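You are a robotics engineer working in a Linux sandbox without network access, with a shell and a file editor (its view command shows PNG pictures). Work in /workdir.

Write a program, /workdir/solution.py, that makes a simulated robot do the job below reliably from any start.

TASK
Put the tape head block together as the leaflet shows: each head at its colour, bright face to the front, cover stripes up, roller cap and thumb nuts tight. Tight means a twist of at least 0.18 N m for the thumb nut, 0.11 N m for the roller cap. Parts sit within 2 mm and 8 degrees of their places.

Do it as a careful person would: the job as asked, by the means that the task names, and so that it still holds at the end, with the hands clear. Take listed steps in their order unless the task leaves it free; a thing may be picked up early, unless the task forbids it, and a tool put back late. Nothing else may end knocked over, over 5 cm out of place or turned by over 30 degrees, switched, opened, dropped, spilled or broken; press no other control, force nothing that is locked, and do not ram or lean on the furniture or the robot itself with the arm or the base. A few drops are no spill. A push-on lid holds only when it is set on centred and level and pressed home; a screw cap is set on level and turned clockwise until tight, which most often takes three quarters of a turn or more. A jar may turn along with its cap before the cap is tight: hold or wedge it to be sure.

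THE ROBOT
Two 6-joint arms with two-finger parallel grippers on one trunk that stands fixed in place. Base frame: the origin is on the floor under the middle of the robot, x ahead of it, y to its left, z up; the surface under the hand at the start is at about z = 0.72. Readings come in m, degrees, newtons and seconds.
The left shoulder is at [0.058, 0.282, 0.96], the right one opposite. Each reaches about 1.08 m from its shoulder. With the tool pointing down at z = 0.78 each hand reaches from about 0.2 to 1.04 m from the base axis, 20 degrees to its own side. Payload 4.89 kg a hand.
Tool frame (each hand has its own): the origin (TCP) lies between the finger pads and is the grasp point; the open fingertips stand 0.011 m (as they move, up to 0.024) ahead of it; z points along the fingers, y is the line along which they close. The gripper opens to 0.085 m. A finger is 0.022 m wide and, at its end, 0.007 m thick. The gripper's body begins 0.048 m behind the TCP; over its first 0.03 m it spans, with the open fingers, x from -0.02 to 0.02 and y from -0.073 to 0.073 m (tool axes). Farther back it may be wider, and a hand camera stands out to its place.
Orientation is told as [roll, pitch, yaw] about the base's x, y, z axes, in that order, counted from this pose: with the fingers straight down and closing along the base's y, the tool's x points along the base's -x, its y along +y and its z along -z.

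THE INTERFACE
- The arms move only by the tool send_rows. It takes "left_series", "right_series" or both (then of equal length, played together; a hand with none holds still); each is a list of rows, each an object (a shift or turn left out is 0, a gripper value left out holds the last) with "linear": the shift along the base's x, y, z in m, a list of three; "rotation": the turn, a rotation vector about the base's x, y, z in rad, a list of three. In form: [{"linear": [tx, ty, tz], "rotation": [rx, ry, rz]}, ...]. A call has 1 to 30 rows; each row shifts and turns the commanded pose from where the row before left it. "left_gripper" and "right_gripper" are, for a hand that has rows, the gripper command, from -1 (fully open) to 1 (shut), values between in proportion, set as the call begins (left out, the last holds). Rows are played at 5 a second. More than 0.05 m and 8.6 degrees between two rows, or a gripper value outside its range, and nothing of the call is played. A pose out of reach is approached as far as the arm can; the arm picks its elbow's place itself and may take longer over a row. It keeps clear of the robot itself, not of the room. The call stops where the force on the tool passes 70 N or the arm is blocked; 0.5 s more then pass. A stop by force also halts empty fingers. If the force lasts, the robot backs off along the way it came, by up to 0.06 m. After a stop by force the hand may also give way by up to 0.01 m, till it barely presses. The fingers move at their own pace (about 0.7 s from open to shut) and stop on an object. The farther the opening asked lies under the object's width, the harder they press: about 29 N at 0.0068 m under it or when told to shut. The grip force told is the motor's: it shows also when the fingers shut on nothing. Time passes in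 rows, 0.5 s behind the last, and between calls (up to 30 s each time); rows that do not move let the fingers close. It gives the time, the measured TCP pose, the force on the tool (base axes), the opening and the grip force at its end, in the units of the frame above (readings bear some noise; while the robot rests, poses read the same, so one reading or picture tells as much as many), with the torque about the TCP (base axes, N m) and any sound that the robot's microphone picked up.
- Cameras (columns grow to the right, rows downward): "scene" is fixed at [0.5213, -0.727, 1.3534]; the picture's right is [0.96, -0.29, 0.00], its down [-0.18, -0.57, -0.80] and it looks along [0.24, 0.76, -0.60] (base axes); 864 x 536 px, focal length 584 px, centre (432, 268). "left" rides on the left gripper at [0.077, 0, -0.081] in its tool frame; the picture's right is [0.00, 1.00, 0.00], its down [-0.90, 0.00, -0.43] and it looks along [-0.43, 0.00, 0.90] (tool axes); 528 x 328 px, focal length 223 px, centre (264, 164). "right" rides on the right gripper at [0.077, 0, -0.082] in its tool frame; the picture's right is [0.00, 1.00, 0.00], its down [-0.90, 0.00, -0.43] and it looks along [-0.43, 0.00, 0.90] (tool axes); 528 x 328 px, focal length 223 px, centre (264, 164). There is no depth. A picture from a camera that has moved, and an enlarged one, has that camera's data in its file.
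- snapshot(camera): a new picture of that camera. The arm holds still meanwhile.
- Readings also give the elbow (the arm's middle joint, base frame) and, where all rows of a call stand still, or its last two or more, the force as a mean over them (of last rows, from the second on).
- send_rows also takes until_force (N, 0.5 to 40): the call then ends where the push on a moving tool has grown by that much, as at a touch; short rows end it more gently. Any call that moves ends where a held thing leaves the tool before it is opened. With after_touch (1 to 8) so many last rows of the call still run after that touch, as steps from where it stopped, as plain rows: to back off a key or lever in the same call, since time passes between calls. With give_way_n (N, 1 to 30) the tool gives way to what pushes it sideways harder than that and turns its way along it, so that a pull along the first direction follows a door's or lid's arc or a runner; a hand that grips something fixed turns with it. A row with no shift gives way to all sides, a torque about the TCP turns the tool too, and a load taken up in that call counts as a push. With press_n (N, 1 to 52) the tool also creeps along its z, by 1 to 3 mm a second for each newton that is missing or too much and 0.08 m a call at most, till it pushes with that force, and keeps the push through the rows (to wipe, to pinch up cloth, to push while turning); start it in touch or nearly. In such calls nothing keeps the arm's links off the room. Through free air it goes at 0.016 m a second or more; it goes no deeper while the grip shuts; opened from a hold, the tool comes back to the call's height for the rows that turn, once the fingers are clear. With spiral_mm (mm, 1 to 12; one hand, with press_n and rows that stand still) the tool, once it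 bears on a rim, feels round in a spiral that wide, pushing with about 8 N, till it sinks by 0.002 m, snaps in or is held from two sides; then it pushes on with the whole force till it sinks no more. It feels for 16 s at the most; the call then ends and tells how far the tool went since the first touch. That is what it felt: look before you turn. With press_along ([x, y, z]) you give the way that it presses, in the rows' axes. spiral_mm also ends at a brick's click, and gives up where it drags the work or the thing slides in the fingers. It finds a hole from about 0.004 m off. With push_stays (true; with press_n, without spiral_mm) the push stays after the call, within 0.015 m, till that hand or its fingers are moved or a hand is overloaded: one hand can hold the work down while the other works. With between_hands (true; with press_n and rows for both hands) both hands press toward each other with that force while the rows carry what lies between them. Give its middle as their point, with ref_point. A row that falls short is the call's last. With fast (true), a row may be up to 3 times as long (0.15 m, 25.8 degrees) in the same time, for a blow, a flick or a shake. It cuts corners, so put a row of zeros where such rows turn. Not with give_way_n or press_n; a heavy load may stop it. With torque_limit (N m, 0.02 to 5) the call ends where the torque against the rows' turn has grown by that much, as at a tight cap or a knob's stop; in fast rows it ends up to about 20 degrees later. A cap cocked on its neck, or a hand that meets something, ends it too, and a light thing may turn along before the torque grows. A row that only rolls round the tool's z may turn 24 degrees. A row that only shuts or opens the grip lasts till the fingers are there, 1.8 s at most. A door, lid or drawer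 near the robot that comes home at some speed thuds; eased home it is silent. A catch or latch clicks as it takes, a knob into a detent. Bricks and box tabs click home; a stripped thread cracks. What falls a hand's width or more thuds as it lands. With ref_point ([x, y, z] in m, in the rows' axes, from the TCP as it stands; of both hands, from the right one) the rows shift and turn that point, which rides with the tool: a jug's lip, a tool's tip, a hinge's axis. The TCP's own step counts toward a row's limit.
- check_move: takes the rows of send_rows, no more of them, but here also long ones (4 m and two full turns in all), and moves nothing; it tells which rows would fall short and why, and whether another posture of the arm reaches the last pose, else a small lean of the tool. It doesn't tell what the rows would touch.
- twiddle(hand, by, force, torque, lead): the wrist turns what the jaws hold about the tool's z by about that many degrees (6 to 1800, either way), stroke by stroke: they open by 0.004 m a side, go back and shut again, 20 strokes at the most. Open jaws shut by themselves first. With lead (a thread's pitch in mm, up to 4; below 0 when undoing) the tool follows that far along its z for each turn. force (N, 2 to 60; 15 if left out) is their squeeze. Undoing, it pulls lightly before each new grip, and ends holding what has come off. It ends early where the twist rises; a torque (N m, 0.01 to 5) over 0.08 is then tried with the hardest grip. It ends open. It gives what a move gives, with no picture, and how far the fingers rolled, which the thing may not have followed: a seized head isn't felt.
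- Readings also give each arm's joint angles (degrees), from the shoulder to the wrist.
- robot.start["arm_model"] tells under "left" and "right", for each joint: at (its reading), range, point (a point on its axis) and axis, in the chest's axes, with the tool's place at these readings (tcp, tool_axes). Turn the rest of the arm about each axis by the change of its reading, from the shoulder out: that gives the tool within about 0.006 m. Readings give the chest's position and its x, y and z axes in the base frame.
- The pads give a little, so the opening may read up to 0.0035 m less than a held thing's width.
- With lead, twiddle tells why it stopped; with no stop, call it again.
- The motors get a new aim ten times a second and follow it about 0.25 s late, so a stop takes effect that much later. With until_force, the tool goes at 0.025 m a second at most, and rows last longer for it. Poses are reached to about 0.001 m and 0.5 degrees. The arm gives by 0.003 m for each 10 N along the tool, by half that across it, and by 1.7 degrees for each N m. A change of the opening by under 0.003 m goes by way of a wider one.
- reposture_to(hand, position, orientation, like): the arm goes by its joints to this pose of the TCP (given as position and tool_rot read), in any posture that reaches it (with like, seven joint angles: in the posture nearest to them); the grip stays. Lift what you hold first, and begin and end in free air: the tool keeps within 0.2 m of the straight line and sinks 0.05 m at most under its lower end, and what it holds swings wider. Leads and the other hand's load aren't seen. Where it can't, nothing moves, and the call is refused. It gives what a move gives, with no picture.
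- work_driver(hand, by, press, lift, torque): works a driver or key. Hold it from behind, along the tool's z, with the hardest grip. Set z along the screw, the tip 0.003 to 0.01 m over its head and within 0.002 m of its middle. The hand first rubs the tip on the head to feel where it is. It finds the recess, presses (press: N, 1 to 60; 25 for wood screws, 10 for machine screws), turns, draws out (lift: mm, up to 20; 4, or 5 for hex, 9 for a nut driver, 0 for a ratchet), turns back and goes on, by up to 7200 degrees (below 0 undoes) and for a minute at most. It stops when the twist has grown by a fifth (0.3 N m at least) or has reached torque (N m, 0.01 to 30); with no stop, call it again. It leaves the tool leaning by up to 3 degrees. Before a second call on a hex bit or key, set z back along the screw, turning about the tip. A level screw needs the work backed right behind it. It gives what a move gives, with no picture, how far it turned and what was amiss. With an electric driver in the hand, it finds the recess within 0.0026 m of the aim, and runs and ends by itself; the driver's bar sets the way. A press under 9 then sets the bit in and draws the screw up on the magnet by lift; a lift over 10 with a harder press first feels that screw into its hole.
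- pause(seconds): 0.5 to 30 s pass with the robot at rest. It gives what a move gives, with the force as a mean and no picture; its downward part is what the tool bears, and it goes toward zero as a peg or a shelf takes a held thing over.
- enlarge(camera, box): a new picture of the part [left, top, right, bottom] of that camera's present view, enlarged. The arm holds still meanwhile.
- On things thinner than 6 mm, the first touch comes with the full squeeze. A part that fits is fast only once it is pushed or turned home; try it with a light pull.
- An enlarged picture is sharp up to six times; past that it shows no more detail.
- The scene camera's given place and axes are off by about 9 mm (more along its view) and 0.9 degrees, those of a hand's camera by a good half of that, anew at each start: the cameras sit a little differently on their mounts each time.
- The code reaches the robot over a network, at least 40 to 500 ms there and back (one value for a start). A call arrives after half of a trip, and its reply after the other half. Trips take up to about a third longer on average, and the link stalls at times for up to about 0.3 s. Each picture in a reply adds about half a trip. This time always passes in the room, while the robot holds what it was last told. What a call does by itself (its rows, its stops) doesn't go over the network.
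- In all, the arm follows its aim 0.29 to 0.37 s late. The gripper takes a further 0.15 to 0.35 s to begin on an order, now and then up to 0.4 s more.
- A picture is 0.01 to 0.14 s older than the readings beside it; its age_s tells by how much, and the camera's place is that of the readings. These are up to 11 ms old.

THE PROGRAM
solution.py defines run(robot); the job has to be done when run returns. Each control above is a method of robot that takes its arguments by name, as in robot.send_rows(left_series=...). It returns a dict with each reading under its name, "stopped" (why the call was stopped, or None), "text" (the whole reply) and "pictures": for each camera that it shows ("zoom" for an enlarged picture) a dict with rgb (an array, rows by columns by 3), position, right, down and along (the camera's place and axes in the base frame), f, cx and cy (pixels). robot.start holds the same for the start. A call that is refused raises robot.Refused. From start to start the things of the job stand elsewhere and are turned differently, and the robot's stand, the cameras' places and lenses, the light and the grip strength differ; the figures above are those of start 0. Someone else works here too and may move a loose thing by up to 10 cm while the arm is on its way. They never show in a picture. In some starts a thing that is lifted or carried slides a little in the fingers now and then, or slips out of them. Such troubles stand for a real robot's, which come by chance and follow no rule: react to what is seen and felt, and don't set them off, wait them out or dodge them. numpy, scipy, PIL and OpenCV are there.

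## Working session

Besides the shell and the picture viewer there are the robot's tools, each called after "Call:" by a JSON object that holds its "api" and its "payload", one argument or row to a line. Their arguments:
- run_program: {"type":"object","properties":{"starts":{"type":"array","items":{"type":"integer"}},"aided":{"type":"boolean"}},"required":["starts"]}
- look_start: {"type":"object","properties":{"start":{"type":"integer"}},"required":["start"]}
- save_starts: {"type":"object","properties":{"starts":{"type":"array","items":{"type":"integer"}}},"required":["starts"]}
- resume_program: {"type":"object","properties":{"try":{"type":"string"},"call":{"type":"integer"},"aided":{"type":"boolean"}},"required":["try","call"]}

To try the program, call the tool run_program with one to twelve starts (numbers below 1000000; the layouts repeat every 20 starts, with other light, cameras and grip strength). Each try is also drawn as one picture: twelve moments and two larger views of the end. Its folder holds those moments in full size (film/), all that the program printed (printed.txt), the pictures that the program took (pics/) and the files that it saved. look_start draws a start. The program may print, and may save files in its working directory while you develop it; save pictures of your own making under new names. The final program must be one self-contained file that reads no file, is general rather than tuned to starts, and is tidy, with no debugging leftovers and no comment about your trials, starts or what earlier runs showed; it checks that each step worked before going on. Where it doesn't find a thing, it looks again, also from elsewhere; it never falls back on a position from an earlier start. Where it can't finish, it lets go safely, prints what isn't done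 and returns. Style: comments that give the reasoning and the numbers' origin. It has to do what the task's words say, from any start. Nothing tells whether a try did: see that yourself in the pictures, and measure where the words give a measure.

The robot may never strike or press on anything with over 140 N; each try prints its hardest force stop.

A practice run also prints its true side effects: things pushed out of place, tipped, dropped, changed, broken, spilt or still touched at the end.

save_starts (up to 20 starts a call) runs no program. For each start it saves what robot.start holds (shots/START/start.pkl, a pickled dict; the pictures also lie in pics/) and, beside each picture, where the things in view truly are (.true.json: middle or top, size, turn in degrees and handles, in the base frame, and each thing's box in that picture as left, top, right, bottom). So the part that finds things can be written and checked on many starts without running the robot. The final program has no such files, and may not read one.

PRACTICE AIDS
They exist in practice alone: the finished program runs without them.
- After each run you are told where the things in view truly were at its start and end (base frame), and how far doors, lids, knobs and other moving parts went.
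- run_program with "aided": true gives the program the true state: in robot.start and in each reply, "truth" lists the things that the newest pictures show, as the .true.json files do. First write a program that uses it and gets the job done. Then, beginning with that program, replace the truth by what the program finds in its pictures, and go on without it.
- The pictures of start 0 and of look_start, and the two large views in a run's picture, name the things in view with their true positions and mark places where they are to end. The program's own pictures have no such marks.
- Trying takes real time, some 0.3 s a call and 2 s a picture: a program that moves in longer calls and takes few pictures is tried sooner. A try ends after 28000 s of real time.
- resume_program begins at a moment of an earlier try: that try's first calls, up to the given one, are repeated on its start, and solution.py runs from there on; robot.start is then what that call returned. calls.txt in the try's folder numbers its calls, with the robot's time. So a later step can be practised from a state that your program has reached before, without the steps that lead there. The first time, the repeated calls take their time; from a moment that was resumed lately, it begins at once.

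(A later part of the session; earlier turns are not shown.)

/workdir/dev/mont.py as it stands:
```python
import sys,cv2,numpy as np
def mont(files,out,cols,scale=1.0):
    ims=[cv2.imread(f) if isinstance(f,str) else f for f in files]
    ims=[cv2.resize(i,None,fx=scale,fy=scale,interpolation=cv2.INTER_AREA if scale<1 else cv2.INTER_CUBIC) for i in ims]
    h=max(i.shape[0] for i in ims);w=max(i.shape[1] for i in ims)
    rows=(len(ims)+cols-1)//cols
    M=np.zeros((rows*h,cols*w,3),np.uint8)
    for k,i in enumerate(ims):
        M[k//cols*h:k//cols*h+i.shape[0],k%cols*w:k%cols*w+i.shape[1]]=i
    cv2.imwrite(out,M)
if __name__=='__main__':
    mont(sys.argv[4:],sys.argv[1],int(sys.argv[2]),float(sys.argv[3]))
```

```bash
cd /workdir && cat src/a_models.py; cat dev/spy.py dev/wrap.py
```

```text
"""Puts the tape head block together in the order of its leaflet.

Both hand cameras are calibrated on the plate's printed labels and survey the table. Things
are found by their edges, because the metal parts look anything from dark to blinding white.
Each part is looked at again from close by, gripped, measured in the fingers, lowered by feel
and checked in its seat. A part that was moved or has slipped is searched for anew; one that
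lies on its side, or that no single arm can bring, goes by way of a free spot on the table.

Lengths are in mm and angles in degrees; only the robot's own calls use m and rad.
"""
from collections import Counter
from dataclasses import dataclass, field, replace
from functools import cached_property
from itertools import product

import cv2
import numpy as np
from scipy.interpolate import RegularGridInterpolator
from scipy.spatial.transform import Rotation

# ------------------------------------------------------------------------------------------
# Shapes. A model is an array of edge points, each with the edge's direction (n x 6), in the
# thing's own frame. All sizes were measured in calibrated close-up pictures of the parts.
# ------------------------------------------------------------------------------------------

TABLE = 720.0               # from the task
BOARD = TABLE + 10.0        # top of the wooden parts boards
RAILS = BOARD + 12.0        # the cover waits on two rails
DECK = TABLE + 28.0         # top of the head plate
UP = np.array([0.0, 0.0, 1.0])


def turned(x=0.0, y=0.0, z=0.0):
    """The matrix of a rotation vector in degrees."""
    return cv2.Rodrigues(np.radians(np.array([x, y, z], float)))[0]


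def wrap(angle, period=360.0):
    return (angle + period / 2) % period - period / 2


def bearing(vector):
    return float(np.degrees(np.arctan2(vector[1], vector[0])))


def apart(a, b):
    """Distance between places, seen from above."""
    return np.linalg.norm(a[..., :2] - b[..., :2], axis=-1)


def line(a, b, step=1.8):
    """Edge points between two corners, keeping off the corners themselves."""
    a, b = np.array(a, float), np.array(b, float)
    length = np.linalg.norm(b - a)
    share = np.linspace(0, 1, max(int(length / step), 1) + 2)[1:-1, None]
    return np.hstack([a + share * (b - a), np.tile((b - a) / length, (len(share), 1))])


def rectangle(length, width, step, x=0.0, y=0.0, z=0.0):
    corners = [(x + i * length / 2, y + j * width / 2, z)
               for i, j in ((-1, -1), (1, -1), (1, 1), (-1, 1))]
    return np.vstack([line(corners[k - 1], corners[k], step) for k in range(4)])


def ring(radius, z=0.0, n=30, x=0.0, y=0.0, span=(0.0, 360.0), squash=1.0):
    a = np.radians(span[0] + (np.arange(n) + 0.5) / n * (span[1] - span[0]))
    along = np.c_[-np.sin(a), squash * np.cos(a), np.zeros(n)]
    return np.c_[x + radius * np.cos(a), y + squash * radius * np.sin(a), np.full(n, z),
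                 along / np.linalg.norm(along, axis=1, keepdims=True)]


def lifted(model, z):
    return model + [0, 0, z, 0, 0, 0]


@dataclass(frozen=True, eq=False)
class Shape:
    """A solid of stacked prisms. Heights count from its foot, its own frame from its middle."""
    size: tuple             # along its x (where the fingers hold it), y and z
    slabs: tuple            # (anticlockwise outline, bottom, top) of each prism
    marks: tuple            # further edges: holes, corners and colour borders
    bare: float             # height of it that stays below the fingertips
    period: float = 0.0     # turn after which it looks the same; 0 if it is round
    reversible: bool = False

    @cached_property
    def wires(self):
        rims = [lifted(outline, z) for outline, *ends in self.slabs for z in ends]
        return np.vstack(rims + list(self.marks))

    def edges(self, eye):
        """The edges and contours that show from a place in the shape's own frame."""
        eye = eye + UP * self.size[2] / 2
        edges, solids = [self.wires], []
        for outline, low, high in self.slabs:
            normals = np.cross(outline[:, 3:], UP)
            offsets = (normals * outline[:, :3]).sum(1)
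            solids.append((np.vstack([normals, UP, -UP]), np.r_[offsets, high, -low]))
            facing = normals @ eye - offsets
            for i in np.flatnonzero(facing * np.roll(facing, 1) < 0):
                graze = outline[i if abs(facing[i]) < abs(facing[i - 1]) else i - 1, :3]
                edges.append(line(graze + UP * low, graze + UP * high))
        edges = np.vstack(edges)
        rays = eye - edges[:, :3]
        rays /= np.linalg.norm(rays, axis=1, keepdims=True)
        shows = np.abs((rays * edges[:, 3:]).sum(1)) < 0.85     # not seen nearly end-on
        for normals, offsets in solids:
            # A ray is blocked if it enters all of a prism's half-spaces before it leaves one.
            # The prism is taken 0.15 smaller, so that it does not hide its own near edges.
            speed = rays @ normals.T + 1e-9
            crossing = (offsets - 0.15 - edges[:, :3] @ normals.T) / speed
            shows &= (np.where(speed < 0, crossing, 0).max(1)
                      > np.where(speed > 0, crossing, np.inf).min(1))
        return lifted(edges[shows], -self.size[2] / 2)


HEAD_FACE = ring(11.8, n=18, y=-3.2, span=(180, 360), squash=0.66)     # the front is at -y
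HEAD = Shape(
    (24, 22, 26.2),
    ((np.vstack([HEAD_FACE, line((11.8, -3.2, 0), (11.8, 10.8, 0)),
                 line((11.8, 10.8, 0), (-11.8, 10.8, 0)),
                 line((-11.8, 10.8, 0), (-11.8, -3.2, 0))]), 0, 26.2),),
    (line((-11.8, -3.2, 26.2), (11.8, -3.2, 26.2), 1.2), lifted(HEAD_FACE, 6.5),
     *(line((x, y, z), (x, y, 26.2)) for x in (-11.8, 11.8) for y, z in ((-3.2, 6.5), (10.8, 0)))),
    bare=11, period=360)
SPOOL = Shape((21, 21, 22), ((ring(11.6), 0, 3), (ring(10.5), 3, 19), (ring(11.6), 19, 22)),
              (ring(4.3, 0), ring(4.3, 22)), bare=3, reversible=True)
WHEEL = Shape((32, 32, 18), ((ring(15.9), 0.4, 17.6),),
              tuple(ring(r, z, 20) for r in (8, 5.35) for z in (0, 18)), bare=3, reversible=True)
KNOB = Shape((26, 26, 14), ((ring(12.5), 0, 12),), (ring(10.45, 14), ring(3.7, 0)), bare=4.5)
TUBE = Shape((16, 16, 32), ((ring(8, n=24), 0, 32),), (ring(4.4, 0, 20), ring(4.4, 32, 20)),
             bare=8, reversible=True)
STRIP = Shape((42, 208, 4), ((rectangle(41.6, 207.6, 5), 0, 4),),
              (*(ring(3.8, z, 16, y=y) for y in (-88, 88) for z in (0, 4)),
               *(line((x, -68, 4.3), (x, 68, 4.3), 10) for x in (-14.8, -9.2, 9.2, 14.8))),  # stripes
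              bare=-3, period=180)
COLLARED = Shape((26, 26, 14), ((ring(7), 0, 3.2), (ring(12.1), 3.2, 13.6)),
                 (ring(3.6, 0), ring(3.6, 14)), bare=3)


@dataclass(frozen=True, eq=False)
class Kind:
    name: str
    shape: Shape
    tint: str = ""          # its paint; the unpainted and the black parts have none
    twist: float = 0.0      # N m that the task asks of a threaded part


ERASE = Kind("erase head", HEAD)
RECORD = Kind("record head", HEAD, "red")
PLAY = Kind("playback head", HEAD, "blue")
GUIDE = Kind("guide roller", SPOOL)
PINCH = Kind("pinch roller", WHEEL)
CAP = Kind("roller cap", KNOB, "red", twist=0.11)
PILLAR = Kind("spacer pillar", TUBE)
COVER = Kind("head cover", STRIP)
NUT = Kind("thumb nut", COLLARED, twist=0.18)
KINDS = (ERASE, RECORD, PLAY, GUIDE, PINCH, CAP, PILLAR, COVER, NUT)


@dataclass(frozen=True, eq=False)
class Thing:
    """A part, or the plate, as it was last seen."""
    centre: np.ndarray
    turn: np.ndarray
    kind: Kind = None
    quality: float = 0.0    # share of its model's edges that the pictures showed

    def placed(self, model):
        """A model's points and directions in the base frame."""
        return model[:, :3] @ self.turn.T + self.centre, model[:, 3:] @ self.turn.T

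    def nudged(self, change):
        return replace(self, centre=self.centre + change[:3], turn=turned(*change[3:6]) @ self.turn)

    def edges(self, view):
        return self.kind.shape.edges((view.place - self.centre) @ self.turn)

    @cached_property
    def points(self):
        shape = self.kind.shape
        return self.placed(lifted(shape.wires, -shape.size[2] / 2))[0]

    @property
    def foot(self):
        return self.points[:, 2].min()

    @property
    def yaw(self):
        return bearing(self.turn[:, 0])

    @property
    def tilt(self):
        """How far it is from upright."""
        upward = abs(self.turn[2, 2]) if self.kind.shape.reversible else self.turn[2, 2]
        return float(np.degrees(np.arccos(np.clip(upward, -1, 1))))

    @property
    def looks_round(self):
        return not self.kind.shape.period and abs(self.turn[2, 2]) > 0.7

    def standing_at(self, place):
        return replace(self, centre=place + UP * (self.centre[2] - self.foot))

    def levelled(self):
        """The pose that it falls into on level ground."""
        nearest = np.abs(self.turn[2]).argmax()
        axis = np.cross(self.turn[:, nearest] * np.sign(self.turn[2, nearest]), UP)
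        sine = np.linalg.norm(axis) + 1e-9
        return self.nudged(np.r_[0, 0, 0, axis / sine * np.degrees(np.arcsin(sine))])


# The plate's frame has its origin in the middle of the deck and the labels towards +y.
LABELS = np.vstack([rectangle(38, 13, 2, x, 52) for x in (-46, 0, 46)])
PLATE = np.vstack([LABELS[::2], rectangle(299, 129, 6)])


def on_plate(plate, points, margin=0.0):
    aside = np.abs((points - plate.centre) @ plate.turn[:, :2])
    return np.all(aside < np.add((150, 65), margin), axis=-1)


@dataclass(frozen=True, eq=False)
class Seat:
    """A part's place, in the plate's frame."""
    kind: Kind
    x: float
    y: float
    foot: float
    entry: float            # top of the frame or pin that the part is lowered onto
    thread: float = 0.0     # how far it is screwed down, at 1 mm a turn
    yaw: float = 0.0

    def filled(self, plate):
        """The part as it sits in this seat."""
        centre = [self.x, self.y, self.foot + self.kind.shape.size[2] / 2]
        return Thing(plate.centre + plate.turn @ centre, plate.turn @ turned(z=self.yaw), self.kind)

    def holds(self, plate, part):
        """The task's 2 mm and 8 degrees; heights are seen less sharply, but also felt."""
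        goal, period = self.filled(plate), self.kind.shape.period
        return (apart(part.centre, goal.centre) < 2 and abs(part.foot - goal.foot) < 3
                and part.tilt < 8 and (not period or abs(wrap(part.yaw - goal.yaw, period)) < 8))


SEATS = (       # in the leaflet's order
    Seat(ERASE, -46, 18, 0, 6), Seat(RECORD, 0, 18, 0, 6), Seat(PLAY, 46, 18, 0, 6),
    Seat(GUIDE, -128, -22, 3, 27.5), Seat(GUIDE, 128, -22, 3, 27.5),
    Seat(PINCH, 58, -42.7, 3, 29.5), Seat(CAP, 58, -42.7, 22, 29.5, thread=4),
    Seat(PILLAR, -88, 18, 0, 48), Seat(PILLAR, 88, 18, 0, 48), Seat(COVER, 0, 18, 32, 48, yaw=90),
    Seat(NUT, -88, 18, 37, 48, thread=6), Seat(NUT, 88, 18, 37, 48, thread=6))

FIXTURES = np.vstack([      # the tops of the deck, the head frames, the pins and the capstan
    *(rectangle(300, width, 8) for width in range(130, 0, -16)),
    *(rectangle(31, 29, 3, s.x, s.y, s.entry) for s in SEATS if s.kind.shape is HEAD),
    *(ring(3.5, s.entry, 8, s.x, s.y) for s in SEATS if s.kind in (GUIDE, PINCH, PILLAR)),
    ring(4, 24, 8, 58, -21)])


# ---- development only -------------------------------------------------------------------
import time as _time, pickle as _pickle, builtins as _bi, traceback as _tb
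np.set_printoptions(suppress=True, precision=2, linewidth=200)
def LOG(*a):
    with open('trace.txt', 'a') as f: _bi.print(*a, file=f)
class Spy:
    def __init__(s, r):
        s._r = r; s.start = r.start; s.Refused = r.Refused; s.n = 0; s.pics = []; s.truth = r.start.get('truth'); s.cpu = _time.process_time()
    def __getattr__(s, name):
        f = getattr(s._r, name)
        def g(**k):
            cpu = _time.process_time() - s.cpu
            s.n += 1
            h = k.get('hand') or k.get('camera') or ('left' if 'left_series' in k else 'right')
            kk = {a: (round(b, 3) if isinstance(b, float) else b) for a, b in k.items() if not a.endswith('series') and a not in ('hand', 'camera')}
            try: r = f(**k)
            except Exception as e:
                LOG('#%d' % s.n, name, h, kk, 'REFUSED', e); raise
            if r.get('truth') is not None: s.truth = r['truth']
            c = ' cpu %.1f' % cpu if cpu > 0.5 else ''
            if name in ('snapshot', 'enlarge'):
                p = dict(list(r['pictures'].values())[0]); p['hand'] = h; p['call'] = s.n; p['truth'] = r.get('truth')
                p['png'] = cv2.imencode('.png', np.ascontiguousarray(np.asarray(p.pop('rgb'))[:, :, ::-1]))[1].tobytes()
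                s.pics.append(p); LOG('#%d' % s.n, 'PIC', len(s.pics) - 1, h, kk.get('box', ''), c)
            elif name == 'check_move':
                LOG('#%d' % s.n, name, h, r['text'])
            else:
                x = [l for l in r['text'].split('\n') if l and not l.startswith(('left_', 'right_', 'time_s', 'chest', 'taken', 'left joints', 'right joints')) and 'of its own' not in l]
                rows = k.get(h + '_series')
                d = '' if rows is None else '%dr %s' % (len(rows), np.round(1000 * np.sum([q.get('linear', [0, 0, 0]) for q in rows], 0), 1))
                LOG('#%d' % s.n, '' if name == 'send_rows' else name, h[0].upper(), d, kk or '', '->', np.round(1000 * np.array(r[h + '_position']), 1), r[h + '_tool_rot'][::-1], 'F', r.get(h + '_mean force', r[h + '_ft_force']), 'M', r[h + '_moment'], 'w %.1f/%.0f' % (1000 * r[h + '_opening'], r[h + '_grip_force']), 't', r['time_s'], c, ('STOP ' + str(r['stopped'])) if r['stopped'] else '', x or '',
                    {a: b for a, b in r.items() if not a.startswith(('left_', 'right_', 'time_s', 'chest', 'text', 'stopped', 'pictures', 'truth'))} or '')
            s.cpu = _time.process_time()
            return r
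        return g
    def save(s, extra=None): _pickle.dump((s.pics, extra), open('pics.pkl', 'wb'))


# ---- development only -------------------------------------------------------------------
def _T(t): return None if t is None else '%s %s yaw %.1f %s q%.2f' % (t.kind.name if t.kind else 'plate', np.round(t.centre, 1), t.yaw, 'tilt %.0f' % t.tilt if t.kind else '', t.quality)
def _wrap(owner, name, after):
    f = owner[name] if isinstance(owner, dict) else getattr(owner, name)
    def g(*a, **k):
        r = f(*a, **k); LOG('  >', name, after(r, *a)); return r
    if isinstance(owner, dict): owner[name] = g
    else: setattr(owner, name, g)
_wrap(globals(), 'identify', lambda r, v, k, around, *a: '%s at %s -> %s' % (k.name, np.round(around), _T(r)))
_wrap(globals(), 'calibrate', lambda r, v, *a: '%s %s' % (_T(r), v[0].lens.error))
_wrap(Job, 'measure_plate', lambda r, s: _T(s.plate))
_wrap(Job, 'in_fingers', lambda r, *a: '%s q%.2f' % (r.centre, r.quality))
_wrap(Job, 'scan', lambda r, *a: ' | '.join('%s %.0f,%.0f q%.2f' % (t.kind.name, *t.centre[:2], t.quality) for t, _ in r[:14]))
_wrap(Seat, 'holds', lambda r, s, pl, p: '%s %s d%s q%.2f' % (r, s.kind.name, p.centre - s.filled(pl).centre, p.quality))
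_bf = best_fit
def best_fit(views, guesses, *a):
    r = _bf(views, guesses, *a)
    if a == (8,): LOG('  > near', r.centre - guesses[0].centre, 'yaw %.1f q%.2f' % (wrap(r.yaw - guesses[0].yaw), r.quality))
    return r
_feel = Hand.feel
def _f(s, z, force):
    r = _feel(s, z, force); LOG('  > feel', force, r, '%.1f' % (s.pose[2] - z)); return r
Hand.feel = _f
def print(*a):
    LOG('=====', *a)
    if 'in place' not in a[0]: _bi.print(*a)
_jobs = []; _init = Job.__init__
def _i(s, r): _init(s, r); _jobs.append(s)
Job.__init__ = _i
_run = run
def run(robot):
    robot = Spy(robot)
    try: _run(robot)
    except Exception: LOG(_tb.format_exc()); raise
    finally: robot.save({h.side: (h.lens.offset, h.lens.error, h.lens.white) for j in _jobs for h in (j.hand, j.idle)})
```

```bash
cd /workdir && cat src/b_vision.py
```

```text
# ------------------------------------------------------------------------------------------
# Pictures
# ------------------------------------------------------------------------------------------

@dataclass
class Lens:
    """What is learnt about one hand camera."""
    offset: np.ndarray      # its given place less the place that the tool's reading implies
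    # True mount against the given one: shift (3), turn (3), and focal length in per cent.
    error: np.ndarray = field(default_factory=lambda: np.zeros(7))
    white: np.ndarray = field(default_factory=lambda: np.ones(3))


class View:
    """One picture with the geometry of the camera that took it."""

    def __init__(self, picture, lens):
        self.lens = lens
        self.rgb = cv2.GaussianBlur(np.asarray(picture["rgb"], np.float32), (0, 0), 0.8)
        self.size = np.array(self.rgb.shape[1::-1])
        self.mask = np.pad(np.ones(self.size[::-1] - 6, np.uint8), 3)   # where edges count
        self.f = picture["f"]
        # Array indices count pixel centres, the camera's data count pixel corners.
        self.middle = np.array([picture["cx"], picture["cy"]]) - 0.5
        axes = np.column_stack([picture[k] for k in ("right", "down", "along")])
        self.given_axes = Rotation.from_matrix(axes).as_matrix()
        self.given_place = 1000 * np.asarray(picture["position"]) - lens.offset

    @cached_property
    def slopes(self):
        return slopes_of(self.rgb)

    def camera(self):
        error = self.lens.error
        return (self.given_place + self.given_axes @ error[:3],
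                self.given_axes @ turned(*error[3:6]), self.f * (1 + error[6] / 100))

    @property
    def place(self):
        return self.camera()[0]

    def project(self, points):
        place, axes, f = self.camera()
        seen = (points - place) @ axes
        return self.middle + f * seen[..., :2] / np.maximum(seen[..., 2:], 1.0)

    def on_level(self, pixel, z):
        """Where the ray through a pixel meets the height z."""
        place, axes, f = self.camera()
        ray = axes @ np.r_[(pixel - self.middle) / f, 1]
        return place + ray * (z - place[2]) / ray[2]

    def shows(self, pixels):
        at = np.clip(np.rint(pixels), 0, self.size - 1).astype(int)
        return self.mask[at[..., 1], at[..., 0]] > 0

    def ignore(self, thing):
        """Keeps the edges of a thing that is accounted for out of further searches."""
        pixels = self.project(thing.points)
        if self.shows(pixels).any():
            hull = cv2.convexHull(pixels.astype(np.int32))
            cv2.fillConvexPoly(self.mask, hull, 0)
            cv2.polylines(self.mask, [hull], True, 0, int(4 / self.pixel_size(thing.centre)) + 1)

    def pixel_size(self, point):
        place, axes, f = self.camera()
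        return max(float((point - place) @ axes[:, 2]), 1.0) / f

    def colours(self, points):
        """The colours at these points, with the camera's colour cast taken out."""
        return sample(self.rgb, self.project(points)[None])[0] / self.lens.white

    def grain(self, around, half, cell):
        """Which way the edges run in a square of 2 * half + 1 cells, as seen from above.

        Directions are told as doubled angles, so it does not matter which side of an edge is
        the brighter; their length goes from 0 (no edge) to 1 (a clear one).
        """
        x, y = np.meshgrid(*[cell / 3 * np.arange(-3 * half, 3 * half + 1)] * 2)
        pixels = self.project(around + np.dstack([x, y, 0 * x]))
        fine = sample(self.rgb, pixels)
        # Taking off a blurred copy leaves the sharp edges, without highlights and shadows.
        gx, gy = slopes_of(fine - cv2.GaussianBlur(fine, (0, 0), 3))
        xx, yy, xy = (gx * gx).sum(2), (gy * gy).sum(2), (gx * gy).sum(2)
        weight = self.shows(pixels) / (xx + yy + 2.5 ** 2)      # weaker slopes are noise
        grain = np.dstack([(xx - yy) * weight, 2 * xy * weight])
        grain = cv2.GaussianBlur(grain, (0, 0), 2)[::3, ::3]
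        return grain / (np.linalg.norm(grain, axis=2, keepdims=True) + 0.2)


def slopes_of(image):
    return [cv2.Sobel(image, -1, i, 1 - i, scale=1 / 8) for i in (1, 0)]


def sample(image, pixels):
    pixels = pixels.astype(np.float32)
    return cv2.remap(image, pixels[..., 0], pixels[..., 1], cv2.INTER_CUBIC,
                     borderMode=cv2.BORDER_REPLICATE)


def search(views, guesses, edges_of, span, cell, rise=0.0):
    """Slides guesses, which differ only in their turn, to where their edges fit best.

    They may move by span to all sides and, with two views, by rise up or down. Returns them
    with the best first.
    """
    around = guesses[0].centre
    heights = np.arange(-rise, rise + 1, 2 * cell) if len(views) > 1 else np.zeros(1)
    steps = int(span / cell)
    half = int(1.25 * np.linalg.norm(edges_of(guesses[0], views[0])[:, :3], axis=1).max() / cell) + 2
    prepared = []
    for view in views:
        eye = view.place - around
        # A thing that stands higher shows farther from the camera's foot.
        shifts = np.rint(np.outer(heights / (heights - eye[2]), eye[:2]) / cell).astype(int)
        margin = np.abs(shifts).max()
        prepared.append((view, eye, shifts + margin,
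                         view.grain(around, steps + margin + half, cell)))
    found = []
    for guess in guesses:
        total = 0
        for view, eye, shifts, grain in prepared:
            points, along = guess.placed(edges_of(guess, view))
            points, along = (p[:, :2] - p[:, 2:] * eye[:2] / eye[2] for p in (points - around, along))
            column, row = np.clip(np.rint(points / cell).astype(int) + half, 0, 2 * half).T
            doubled = 2 * np.arctan2(along[:, 0], -along[:, 1])
            pattern = np.zeros((2 * half + 1, 2 * half + 1, 2), np.float32)
            np.add.at(pattern, (row, column), np.c_[np.cos(doubled), np.sin(doubled)] / len(row))
            score = cv2.matchTemplate(grain, pattern, cv2.TM_CCORR)
            total = total + np.array([score[j:j + 2 * steps + 1, i:i + 2 * steps + 1]
                                      for i, j in shifts]) / len(views)
        level, row, column = np.unravel_index(total.argmax(), total.shape)
        aside = cell * np.array([column - steps, row - steps]) * (1 - heights[level] / eye[2])
        found.append(replace(guess, centre=around + np.r_[aside, heights[level]],
                             quality=float(total.max())))
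    return sorted(found, key=lambda thing: -thing.quality)


def find_edges(view, points, along, reach):
    """For each model point, the strongest like-running edge within reach (pixels).

    Returns the edges' pixels, their normals, and which of them were found.
    """
    pixels = view.project(points)
    tangent = view.project(points + 0.1 * along) - pixels
    tangent /= np.linalg.norm(tangent, axis=1, keepdims=True) + 1e-9
    normal = tangent[:, ::-1] * [1, -1]
    steps = np.arange(-int(2 * reach) - 1, int(2 * reach) + 2) / 2
    across = pixels[:, None] + steps[:, None] * normal[:, None]
    gx, gy = (sample(slope, across) for slope in view.slopes)
    strength, askew = (np.linalg.norm(gx * d[:, :1, None] + gy * d[:, 1:, None], axis=2)
                       for d in (normal, tangent))
    before, here, after = strength[:, :-2], strength[:, 1:-1], strength[:, 2:]
    # A peak of the slope, above the noise (3 grey levels a pixel), within 35 degrees.
    peak = (here >= before) & (here > after) & (here > 3) & (askew[:, 1:-1] < 0.7 * here)
    merit = peak * np.sqrt(here) * np.exp(-0.5 * (steps[1:-1] / reach) ** 2)
    at = np.arange(len(points)), merit.argmax(1)
    bend = np.minimum(before[at] - 2 * here[at] + after[at], -1e-6)
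    shift = steps[1:-1][at[1]] + 0.25 * (before[at] - after[at]) / bend
    return pixels + shift[:, None] * normal, normal, peak[at] & view.shows(pixels)


def align(views, draw, slack, reaches):
    """Finds the values, starting from zeros, for which draw(values, view) lies on the edges.

    slack is how large each value may be expected to be (0: fixed), reaches are the ever smaller
    search distances in mm. Returns the values and the share of the drawn points that have an
    edge within the last of them.
    """
    values, free = np.zeros(len(slack)), np.flatnonzero(slack)
    # Edges are good to about 0.3 pixels, which sets the weight of the first guess.
    pull = np.diag((0.3 / np.asarray(slack, float)[free]) ** 2)

    def observe(reach):
        for view in views:
            points, along = draw(values, view)
            reach_px = np.clip(reach / view.pixel_size(points.mean(0)), 0.9, 60)
            yield (view, reach_px) + find_edges(view, points, along, reach_px)

    def misses(trial):
        return np.concatenate([((view.project(draw(trial, view)[0]) - edge) * normal).sum(1)[found]
                               for view, _, edge, normal, found in seen])

    for reach in reaches[:-1]:
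        seen = list(observe(reach))
        scale = np.concatenate([np.full(s[4].sum(), max(s[1] / 3, 0.4)) for s in seen])
        miss = misses(values)
        slope = np.column_stack([(misses(values + 0.01 * np.eye(len(values))[i]) - miss) / 0.01
                                 for i in free])
        step = np.zeros(len(free))
        for _ in range(4):      # Cauchy weights: stray edges count for little
            weighted = slope.T / (1 + ((miss + slope @ step) / scale) ** 2)
            step = -np.linalg.solve(weighted @ slope + pull, weighted @ miss + pull @ values[free])
        values[free] += step
    return values, float(np.mean(np.concatenate([s[4] for s in observe(reaches[-1])])))


def refine(views, part, rise=0.0, tip=0.0):
    """Fits a part from a rough pose; rise and tip are the doubts about its height and tilt."""
    for reaches in ((2.0, 1.5, 1.0, 1.0), (1.0, 0.7, 0.5, 0.4)):
        models = {view: part.edges(view) for view in views}
        change, quality = align(views, lambda v, view: part.nudged(v).placed(models[view]),
                                (5, 5, rise, tip, tip, 3), reaches)
        part = replace(part.nudged(change), quality=quality)
    return part


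def tint_of(views, part):
    """The paint on a part. Colour ratios outlast dim light and a good deal of glare."""
    inner = np.vstack([part.centre + share * (part.points - part.centre) for share in (0.5, 0.8)])
    colours = np.vstack([view.colours(inner) for view in views])
    red, green, blue = np.log(np.maximum(colours, 0) + 5).T
    # Even with its bright face up, a head shows its paint on a fifth of these points.
    shares = {"blue": np.mean(blue - red > 0.3), "": 0.17,
              "red": np.mean((red - green > 0.4) & (red - green > 2 * (green - blue)))}
    return max(shares, key=shares.get)


def resting_turns(shape, fallen):
    """The ways in which a part may rest: upright, or after a fall on any of its sides."""
    rests = [(0, 0)]
    if fallen and not shape.reversible:
        rests += [(180, 0)]
    if shape is HEAD and fallen:
        rests += [(90, 0), (-90, 0), (0, 90), (0, -90)]
    elif not shape.period and (fallen or shape is TUBE):    # the slim pillars topple easily
        rests += [(90, 0)]
    turns = []
    for rest in rests:
        period = shape.period or (1 if rest[0] != 90 else 180 if shape.reversible else 360)
        # In steps that move the part's ends by about 2.5 mm.
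        turns += [turned(z=yaw) @ turned(*rest) for yaw in np.arange(0, period, 290 / max(shape.size))]
    return turns


def best_fit(views, guesses, span, rise=0.0, tip=0.0):
    """The best of the guesses at a part, after they were slid into place and refined."""
    cell = max(0.8, 2 * views[0].pixel_size(guesses[0].centre))
    rough = search(views, guesses, Thing.edges, span, cell, rise)[:5]
    if len(views) > 1:      # once more, now at the size that goes with the height found
        rough = [search(views, [part], Thing.edges, 6 * cell, cell, 2 * cell)[0] for part in rough]
    return max((refine(views, part, rise, tip) for part in rough + guesses[:1]),
               key=lambda part: evidence(views, part))


def evidence(views, part):
    """Edges found beyond chance. Of two models that fit, the one that explains more wins."""
    return (part.quality - 0.3) * sum(len(part.edges(view)) for view in views) ** 0.5


def detect(views, kind, around, span, rise=0.0, fallen=False):
    """The best fit of a part of this kind near a place."""
    guesses = [Thing(around, turn, kind) for turn in resting_turns(kind.shape, fallen)]
    return best_fit(views, guesses, span, rise)


def propped(views, part):
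    """The same part, or a clearly better fit of it as leaning on something."""
    guesses = [replace(part, turn=turned(x, y) @ turn) for x, y in product((-24, -8, 8, 24), repeat=2)
               for turn in resting_turns(part.kind.shape, True)]
    other = best_fit(views, guesses, 10, 20, 10)
    guesses = [other.nudged([0, 0, 0, 4 * x, 4 * y, 1.5 * z])
               for x, y, z in product(range(-2, 3), repeat=3)]
    other = best_fit(views, guesses, 8, 6, 5)
    return other if other.quality > part.quality + 0.12 else part


def identify(views, kind, around, span, fallen):
    """The part of this kind's shape that two views show near a place, or None.

    A true fit finds 70 to 100 per cent of its edges, fewer if the part leans on something or
    is partly hidden. A wrong shape may get as far as that, but the right one then does better.
    """
    part = detect(views, kind, around, span, span, fallen)
    if fallen and part.quality < 0.72:
        part = propped(views, part)
    tint = tint_of(views, part)
    painted = {other.shape: other for other in KINDS if other.tint == tint}
    if part.quality < 0.58 or kind.shape not in painted:
        return None
    for shape in set(painted) - {kind.shape, STRIP}:
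        rival = detect(views, painted[shape], part.centre, 6, 6, fallen)
        if (kind is not COVER and np.linalg.norm(rival.centre - part.centre) < 12
                and evidence(views, rival) > evidence(views, part)):
            return None
    return replace(part, kind=painted[kind.shape])


def fit_plate(view, plate, reach):
    """The plate's pose from a guess; the flat, sharply printed labels have the last word."""
    for model, reaches in ((PLATE, (reach, 3, 2, 2)), (LABELS, (1.5, 1.0, 0.6, 0.4))):
        change, quality = align([view], lambda v, _: plate.nudged(v).placed(model),
                                (30, 30, 0, 0, 0, 20), reaches)
        plate = replace(plate.nudged(change), quality=quality)
    return plate


def find_plate(view):
    """The plate's pose without any guess."""
    middle = view.on_level(view.size / 2, DECK)
    guesses = [Thing(middle, turned(z=yaw)) for yaw in range(0, 360, 2)]
    return max((fit_plate(view, plate.nudged([0, 0, 0, 0, 0, flip]), 6) for flip in (0, 180)
                for plate in search([view], guesses, lambda *_: PLATE, 200, 2.5)[:4]),
               key=lambda plate: plate.quality)


def calibrate(views, rough):
    """Fits a camera's mount together with the plate's pose, from views on all sides."""
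    lens, labels = views[0].lens, rough.placed(LABELS)[0].mean(0)
    anchor = views[0].project(labels)

    def draw(values, _):
        lens.error = error + values[6:]
        return plate.nudged(values).placed(model)

    # The task gives about 5 mm (more along the view) and 0.5 degrees for a hand camera's
    # mount. That is enough to mistake one edge for the next, so the fit starts from many sides.
    slack = (30, 30, 0, 0, 0, 10, 5, 5, 8, 0.5, 0.5, 0.5, 0.1)
    fits = []
    for shift in product(range(-12, 13, 6), range(-12, 13, 6), (-9, 9)):
        lens.error = np.r_[shift, np.zeros(4)]
        plate = replace(rough, centre=rough.centre + views[0].on_level(anchor, DECK) - labels)
        for model, reaches in ((PLATE, (7, 6, 5, 4, 3, 2, 2)), (LABELS, (1.5, 1, 0.6, 0.6, 0.5))):
            error = lens.error
            change, quality = align(views, draw, slack, reaches)
            plate = replace(plate.nudged(change), quality=quality)
        fits.append((plate, lens.error))
    plate, lens.error = max(fits, key=lambda fit: fit[0].quality)
    # The plate is plain aluminium: its bare front half shows the camera's colour cast.
    bare = plate.placed(rectangle(120, 20, 4, -30, -20))[0]
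    colours = np.array([np.median(view.colours(bare), 0) * lens.white for view in views])
    lens.white = np.median(colours / colours.mean(1, keepdims=True), 0)
    return plate


def bare_table(view, plate):
    """A function that tells, for places (x, y), how far around them the table is bare."""
    x, y = np.arange(400, 900, 4.0), np.arange(-500, 500, 4.0)
    grid = np.stack(np.broadcast_arrays(x[:, None], y, TABLE), axis=2)
    pixels = view.project(grid)
    # Logarithms make the limits hold in any light. Shadows are soft and change the hue little.
    image = np.log(np.maximum(sample(view.rgb, pixels), 0) + 10)
    hue = image - image.mean(2, keepdims=True)
    bare = view.shows(pixels) & ~on_plate(plate, grid)
    bare &= np.linalg.norm(np.dstack(slopes_of(image)), axis=2) < 0.07
    usual = np.median(hue[bare & on_plate(plate, grid, 60)], 0)
    bare &= np.linalg.norm(hue - usual, axis=2) < 0.07
    room = 4 * cv2.distanceTransform(np.pad(bare[1:-1, 1:-1], 1).astype(np.uint8), cv2.DIST_L2, 5)
    return RegularGridInterpolator((x, y), room.astype(float), bounds_error=False, fill_value=0)
```

```bash
cd /workdir && cat dev/tr.py dev/show.py && grep -E "^=====|^  > (holds|identify|calibrate|scan)" runs/008_start17/trace.txt | cut -c1-260
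```

```text
import sys,re
for l in open(sys.argv[1]):
    l=re.sub(r'\{"(left|right) joints allow[^}]*\}','',l.rstrip())
    l=re.sub(r'\["stopped in row.*?"\]','',l)
    l=l.replace("the force on the tool changed by as much as was asked; the commanded pose now lies on the row's line, as far along as the tool got",'touch')
    l=re.sub(r"'size': \[[^]]*\], ",'',l).replace("'name': ",'').replace("'centre': ",'').replace("'foot_top_z': ",'')
    print(l)
import sys,pickle,cv2,numpy as np
sys.path.insert(0,'/workdir/dev')
from mont import mont
L=pickle.load(open(sys.argv[1]+'/pics.pkl','rb'))[0]
def im(i):
    a=cv2.imdecode(np.frombuffer(L[i]['png'],np.uint8),1); cv2.putText(a,str(i),(4,16),0,0.55,(0,255,0),2); return a
idx=[]
for a in sys.argv[4:]:
    idx+= list(range(int(a.split(':')[0]),min(len(L),int(a.split(':')[1])))) if ':' in a else [int(a)]
mont([im(i) for i in idx],'/tmp/a.png',int(sys.argv[2]),float(sys.argv[3]))
  > calibrate plate [763.6  42.2 748. ] yaw 76.0  q0.94 [ 4.2   4.78  3.79  0.03 -0.01 -0.35  0.06]
  > scan roller cap 682,-330 q0.85 | head cover 736,-257 q0.82 | spacer pillar 671,-409 q0.82 | spacer pillar 731,-281 q0.71 | spacer pillar 919,-111 q0.57 | spacer pillar 726,-152 q0.56
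  > identify roller cap at [ 682. -330.  746.] -> roller cap [ 681.9 -331.   737. ] yaw -0.3 tilt 0 q0.85
  > identify head cover at [ 736. -257.  746.] -> head cover [ 737.2 -256.6  744.5] yaw 4.8 tilt 0 q0.81
  > identify spacer pillar at [ 671. -402.  746.] -> spacer pillar [ 670.9 -407.7  727.1] yaw 3.0 tilt 90 q0.73
  > identify spacer pillar at [ 739. -280.  746.] -> None
  > identify spacer pillar at [ 916. -113.  746.] -> None
  > identify spacer pillar at [ 723. -161.  746.] -> None
  > scan spacer pillar 535,-301 q1.00 | spacer pillar 535,-301 q1.00 | thumb nut 622,-225 q0.95 | thumb nut 621,-225 q0.91 | thumb nut 628,-296 q0.88
  > identify spacer pillar at [ 532. -300.  746.] -> spacer pillar [ 534.9 -300.4  735.4] yaw 0.0 tilt 0 q0.99
  > identify thumb nut at [ 616. -227.  746.] -> thumb nut [ 620.2 -225.8  737. ] yaw 0.1 tilt 0 q0.89
  > identify thumb nut at [ 621. -295.  746.] -> thumb nut [ 625.9 -295.5  737. ] yaw 0.1 tilt 0 q0.86
  > calibrate plate [764.   41.8 748. ] yaw 75.9  q0.98 [-0.53 -0.11 -5.68 -0.    0.29 -0.18 -0.28]
  > scan guide roller 645,393 q0.96 | guide roller 642,347 q0.81 | playback head 705,407 q0.78 | playback head 694,268 q0.73 | playback head 705,408 q0.66 | pinch roller 619,275 q0.62 | playback head 699,338 q0.61 | playback head 702,268 q0.59
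  > identify guide roller at [645. 393. 746.] -> guide roller [644.8 392.9 741.6] yaw 0.1 tilt 0 q0.91
  > identify guide roller at [643. 347. 746.] -> guide roller [642.  347.1 741.8] yaw 0.1 tilt 0 q0.90
  > identify playback head at [705. 407. 746.] -> record head [705.  407.2 743.9] yaw -94.3 tilt 0 q0.90
  > identify playback head at [694. 268. 746.] -> erase head [693.9 267.9 744. ] yaw -94.3 tilt 0 q0.92
  > identify pinch roller at [620. 277. 746.] -> pinch roller [619.4 275.8 739.9] yaw 0.3 tilt 0 q0.90
  > identify playback head at [699. 338. 746.] -> playback head [699.4 337.5 744.1] yaw -94.1 tilt 0 q0.90
  > holds False erase head d[-41.45 266.34 -18.  ] q0.92
===== erase head: the part stays 4 mm above its seat
  > identify erase head at [550.   0. 733.] -> erase head [549.5   1.1 734. ] yaw 100.3 tilt 0 q0.88
  > holds False erase head d[-185.93   -0.41  -28.  ] q0.88
  > identify erase head at [735.   1. 761.] -> erase head [735.9   1.5 761.1] yaw 76.0 tilt 0 q0.67
  > holds True erase head d[ 0.52  0.26 -0.02] q0.67
  > holds True erase head d[ 0.52  0.26 -0.02] q0.67
===== erase head: in place
  > holds False record head d[-41.55 361.29 -18.  ] q0.90
  > identify record head at [747.  46. 761.] -> record head [745.8  46.2 762.2] yaw 76.2 tilt 0 q0.87
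  > holds True record head d[-0.69  0.17  1.05] q0.87
  > holds True record head d[-0.69  0.17  1.05] q0.87
===== record head: in place
  > holds False playback head d[-58.28 246.85 -18.  ] q0.90
===== playback head: the part has shifted in the fingers
  > identify playback head at [550.   0. 733.] -> playback head [549.3   1.8 734.4] yaw 101.2 tilt 0 q0.84
  > holds False playback head d[-208.34  -88.74  -28.  ] q0.84
  > identify playback head at [758.  91. 761.] -> playback head [757.2  90.7 762.7] yaw 76.1 tilt 0 q0.78
  > holds True playback head d[-0.4   0.1   1.61] q0.78
  > holds True playback head d[-0.4   0.1   1.61] q0.78
===== playback head: in place
  > holds False guide roller d[-112.17  435.03  -21.  ] q0.90
  > identify guide roller at [754. -88. 762.] -> guide roller [753.6 -87.7 761.4] yaw -0.1 tilt 0 q0.82
  > holds True guide roller d[-0.66  0.13 -0.59] q0.82
  > holds True guide roller d[-0.66  0.13 -0.59] q0.82
===== guide roller: in place
  > holds False guide roller d[-171.61  232.47  -21.  ] q0.91
===== guide roller: the part has slipped out of the fingers
  > scan guide roller 672,308 q0.71 | guide roller 672,308 q0.71 | guide roller 942,371 q0.43
  > identify guide roller at [671. 306. 746.] -> guide roller [671.9 308.  741.7] yaw 0.1 tilt 0 q0.91
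  > holds False guide roller d[-144.5   147.53  -21.  ] q0.91
  > identify guide roller at [816. 161. 762.] -> guide roller [815.4 160.5 762.6] yaw -0.0 tilt 0 q0.76
  > holds True guide roller d[-0.85 -0.04  0.58] q0.76
  > holds True guide roller d[-0.85 -0.04  0.58] q0.76
===== guide roller: in place
  > holds False pinch roller d[-200.02  188.15  -21.  ] q0.90
  > identify pinch roller at [820.  87. 760.] -> pinch roller [819.5  87.2 760.7] yaw 0.2 tilt 0 q0.88
  > holds True pinch roller d[-0.06 -0.31  0.7 ] q0.88
  > holds True pinch roller d[-0.06 -0.31  0.7 ] q0.88
===== pinch roller: in place
  > holds False roller cap d[-137.69 -418.47  -40.  ] q0.85
  > identify roller cap at [550.   0. 727.] -> roller cap [550.8   2.7 725.7] yaw -0.3 tilt 0 q0.74
  > holds False roller cap d[-268.76  -84.75  -50.  ] q0.74
  > identify roller cap at [819.  88. 777.] -> roller cap [819.1  87.3 777.5] yaw -0.2 tilt 0 q0.83
  > holds True roller cap d[-0.37 -0.37  0.5 ] q0.83
  > holds True roller cap d[-0.37 -0.37  0.5 ] q0.83
===== roller cap: in place and tight
  > holds False spacer pillar d[-190.2  -261.24  -28.  ] q0.99
  > identify spacer pillar at [725. -39. 764.] -> spacer pillar [724.9 -39.  763.3] yaw 0.1 tilt 0 q0.92
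  > holds True spacer pillar d[ 0.08 -0.17 -0.66] q0.92
  > holds True spacer pillar d[ 0.08 -0.17 -0.66] q0.92
===== spacer pillar: in place
  > holds False spacer pillar d[ -96.56 -539.65  -36.07] q0.73
  > identify spacer pillar at [550.   0. 728.] -> spacer pillar [550.2   1.3 727.1] yaw 123.3 tilt 90 q0.86
  > holds False spacer pillar d[-217.23 -130.67  -36.07] q0.86
  > identify spacer pillar at [550.   1. 736.] -> spacer pillar [550.2   0.7 735.6] yaw 0.0 tilt 0 q0.99
  > holds False spacer pillar d[-217.2  -131.29  -28.  ] q0.99
  > identify spacer pillar at [768. 132. 764.] -> spacer pillar [767.8 131.8 764. ] yaw 0.0 tilt 0 q0.75
  > holds True spacer pillar d[ 0.16 -0.29 -0.02] q0.75
  > holds True spacer pillar d[ 0.16 -0.29 -0.02] q0.75
===== spacer pillar: in place
  > holds False head cover d[  -9.24 -303.28  -38.  ] q0.81
===== head cover: the part has slipped out of the fingers
  > scan head cover 741,-198 q0.86
  > identify head cover at [ 741. -198.  746.] -> head cover [ 741.8 -197.8  743.9] yaw 32.6 tilt 0 q0.83
  > holds False head cover d[  -4.63 -244.46  -38.  ] q0.83
===== head cover: the part has slipped out of the fingers
  > scan head cover 741,-198 q0.69 | head cover 996,65 q0.46 | head cover 964,-466 q0.44
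  > identify head cover at [ 741. -198.  746.] -> head cover [ 741.2 -198.1  744.2] yaw 32.3 tilt 0 q0.85
  > holds False head cover d[  -5.18 -244.78  -38.  ] q0.85
  > identify head cover at [746.  47. 782.] -> head cover [745.3  47.  784.5] yaw 165.9 tilt 0 q0.78
  > holds True head cover d[-0.63  0.44  2.54] q0.78
  > holds True head cover d[-0.63  0.44  2.54] q0.78
===== head cover: in place
  > holds False thumb nut d[-104.45 -186.97  -55.  ] q0.89
  > identify thumb nut at [725. -39. 792.] -> thumb nut [724.5 -38.9 790.8] yaw -0.1 tilt 0 q0.83
  > holds True thumb nut d[-0.23 -0.06 -1.18] q0.83
  > holds True thumb nut d[-0.23 -0.06 -1.18] q0.83
===== thumb nut: the part does not come up
  > scan thumb nut 852,-217 q0.55 | thumb nut 892,152 q0.46 | thumb nut 678,-88 q0.45 | thumb nut 700,17 q0.42
  > identify thumb nut at [ 892. -251.  746.] -> None
  > identify thumb nut at [887. 148. 746.] -> thumb nut [924.1 140.8 738.2] yaw -108.9 tilt 113 q0.60
  > holds False thumb nut d[199.36 179.66 -53.85] q0.60
===== thumb nut: the fingers met something on the way down
  > scan thumb nut 1084,141 q0.72 | thumb nut 1020,153 q0.70 | thumb nut 1050,152 q0.67 | thumb nut 1000,184 q0.62 | thumb nut 999,-65 q0.59 | thumb nut 808,407 q0.57 | thumb nut 812,16 q0.52 | thumb nut 968,-62 q0.45 | thumb nut 966,-91 q0.44 | thumb nut 813,
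  > identify thumb nut at [1108.  140.  746.] -> None
  > identify thumb nut at [1016.  153.  746.] -> None
  > identify thumb nut at [1074.  152.  746.] -> None
  > identify thumb nut at [1050.  191.  746.] -> None
  > identify thumb nut at [1026.  -93.  746.] -> None
  > identify thumb nut at [806. 380. 746.] -> thumb nut [802.4 367.1 720.7] yaw -87.1 tilt 97 q0.66
  > identify thumb nut at [811.  23. 774.] -> None
  > identify thumb nut at [949. -39. 746.] -> thumb nut [938.8 -27.3 779. ] yaw -91.4 tilt 121 q0.68
  > holds False thumb nut d[214.05  11.5  -13.02] q0.68
===== thumb nut: the part is no longer where it was
  > scan thumb nut 1043,-48 q0.77 | thumb nut 1029,-47 q0.70 | thumb nut 1073,-48 q0.70 | thumb nut 1107,-49 q0.69 | thumb nut 809,6 q0.67 | thumb nut 1027,-47 q0.59 | thumb nut 1057,-48 q0.57 | thumb nut 975,135 q0.49 | thumb nut 1051,-1 q0.46
  > identify thumb nut at [1031.  -48.  746.] -> None
  > identify thumb nut at [1013.  -47.  746.] -> None
  > identify thumb nut at [1091.  -48.  746.] -> None
  > identify thumb nut at [1132.  -49.  746.] -> None
  > identify thumb nut at [811.   8. 774.] -> None
  > identify thumb nut at [1010.  -47.  746.] -> thumb nut [1013.   -82.2  776.6] yaw -114.6 tilt 122 q0.63
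  > holds False thumb nut d[ -98.84 -256.71  -55.  ] q0.86
===== thumb nut: the part stays 5 mm above its seat
  > identify thumb nut at [550.   0. 727.] -> thumb nut [549.1   0.8 725.9] yaw 0.1 tilt 0 q0.89
  > holds False thumb nut d[-174.23   39.17  -65.  ] q0.89
===== thumb nut: the part stays 5 mm above its seat
  > identify thumb nut at [550.   0. 727.] -> thumb nut [550.3  -0.8 726.4] yaw 0.0 tilt 0 q0.87
  > holds False thumb nut d[-173.3    37.58  -65.  ] q0.87
===== thumb nut: the part stays 4 mm above its seat
  > identify thumb nut at [550.   0. 727.] -> thumb nut [549.1   0.2 726.9] yaw 0.1 tilt 0 q0.87
  > holds False thumb nut d[-174.38   38.7   -65.  ] q0.87
===== thumb nut: the part has slipped out of the fingers
  > scan thumb nut 831,-162 q0.61 | thumb nut 720,94 q0.54 | thumb nut 711,99 q0.47 | thumb nut 868,209 q0.46 | thumb nut 706,18 q0.45 | thumb nut 867,230 q0.43 | thumb nut 712,49 q0.43
  > identify thumb nut at [ 871. -196.  746.] -> None
  > identify thumb nut at [712.  89. 774.] -> None
  > identify thumb nut at [713. 100. 774.] -> None
  > identify thumb nut at [868. 208. 746.] -> None
  > identify thumb nut at [696.  19. 774.] -> None
  > identify thumb nut at [864. 228. 746.] -> None
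  > identify thumb nut at [702.  47. 774.] -> None
  > scan thumb nut 510,29 q0.59
  > identify thumb nut at [505.  28. 746.] -> thumb nut [509.9  28.4 725.9] yaw 0.0 tilt 180 q0.71
  > holds False thumb nut d[-213.52   66.87  -65.  ] q0.71
  > identify thumb nut at [510.  28. 732.] -> thumb nut [507.8  28.4 731.9] yaw 119.6 tilt 90 q0.65
  > holds False thumb nut d[-215.7    66.88  -59.9 ] q0.65
  > identify thumb nut at [508.  28. 727.] -> thumb nut [507.9  28.4 726.1] yaw 0.0 tilt 0 q0.88
  > holds False thumb nut d[-215.6    66.83  -65.  ] q0.88
===== thumb nut: the part stays 5 mm above its seat
  > identify thumb nut at [550.   0. 727.] -> thumb nut [548.9  -2.7 726.4] yaw 0.0 tilt 0 q0.89
  > holds False thumb nut d[-174.72   35.51  -65.  ] q0.89
===== thumb nut: the part stays 5 mm above its seat
  > identify thumb nut at [550.   0. 727.] -> thumb nut [548.9   1.1 726.2] yaw 0.0 tilt 0 q0.89
  > holds False thumb nut d[-174.71   39.39  -65.  ] q0.89
===== thumb nut: the part has shifted in the fingers
  > identify thumb nut at [550.   0. 727.] -> thumb nut [550.5   1.3 726.6] yaw 0.1 tilt 0 q0.90
  > holds False thumb nut d[-172.96   39.53  -65.  ] q0.90
===== thumb nut: the part stays 5 mm above its seat
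===== Stopped: the thumb nut does not go into its seat.
===== Not done: thumb nut, thumb nut
```

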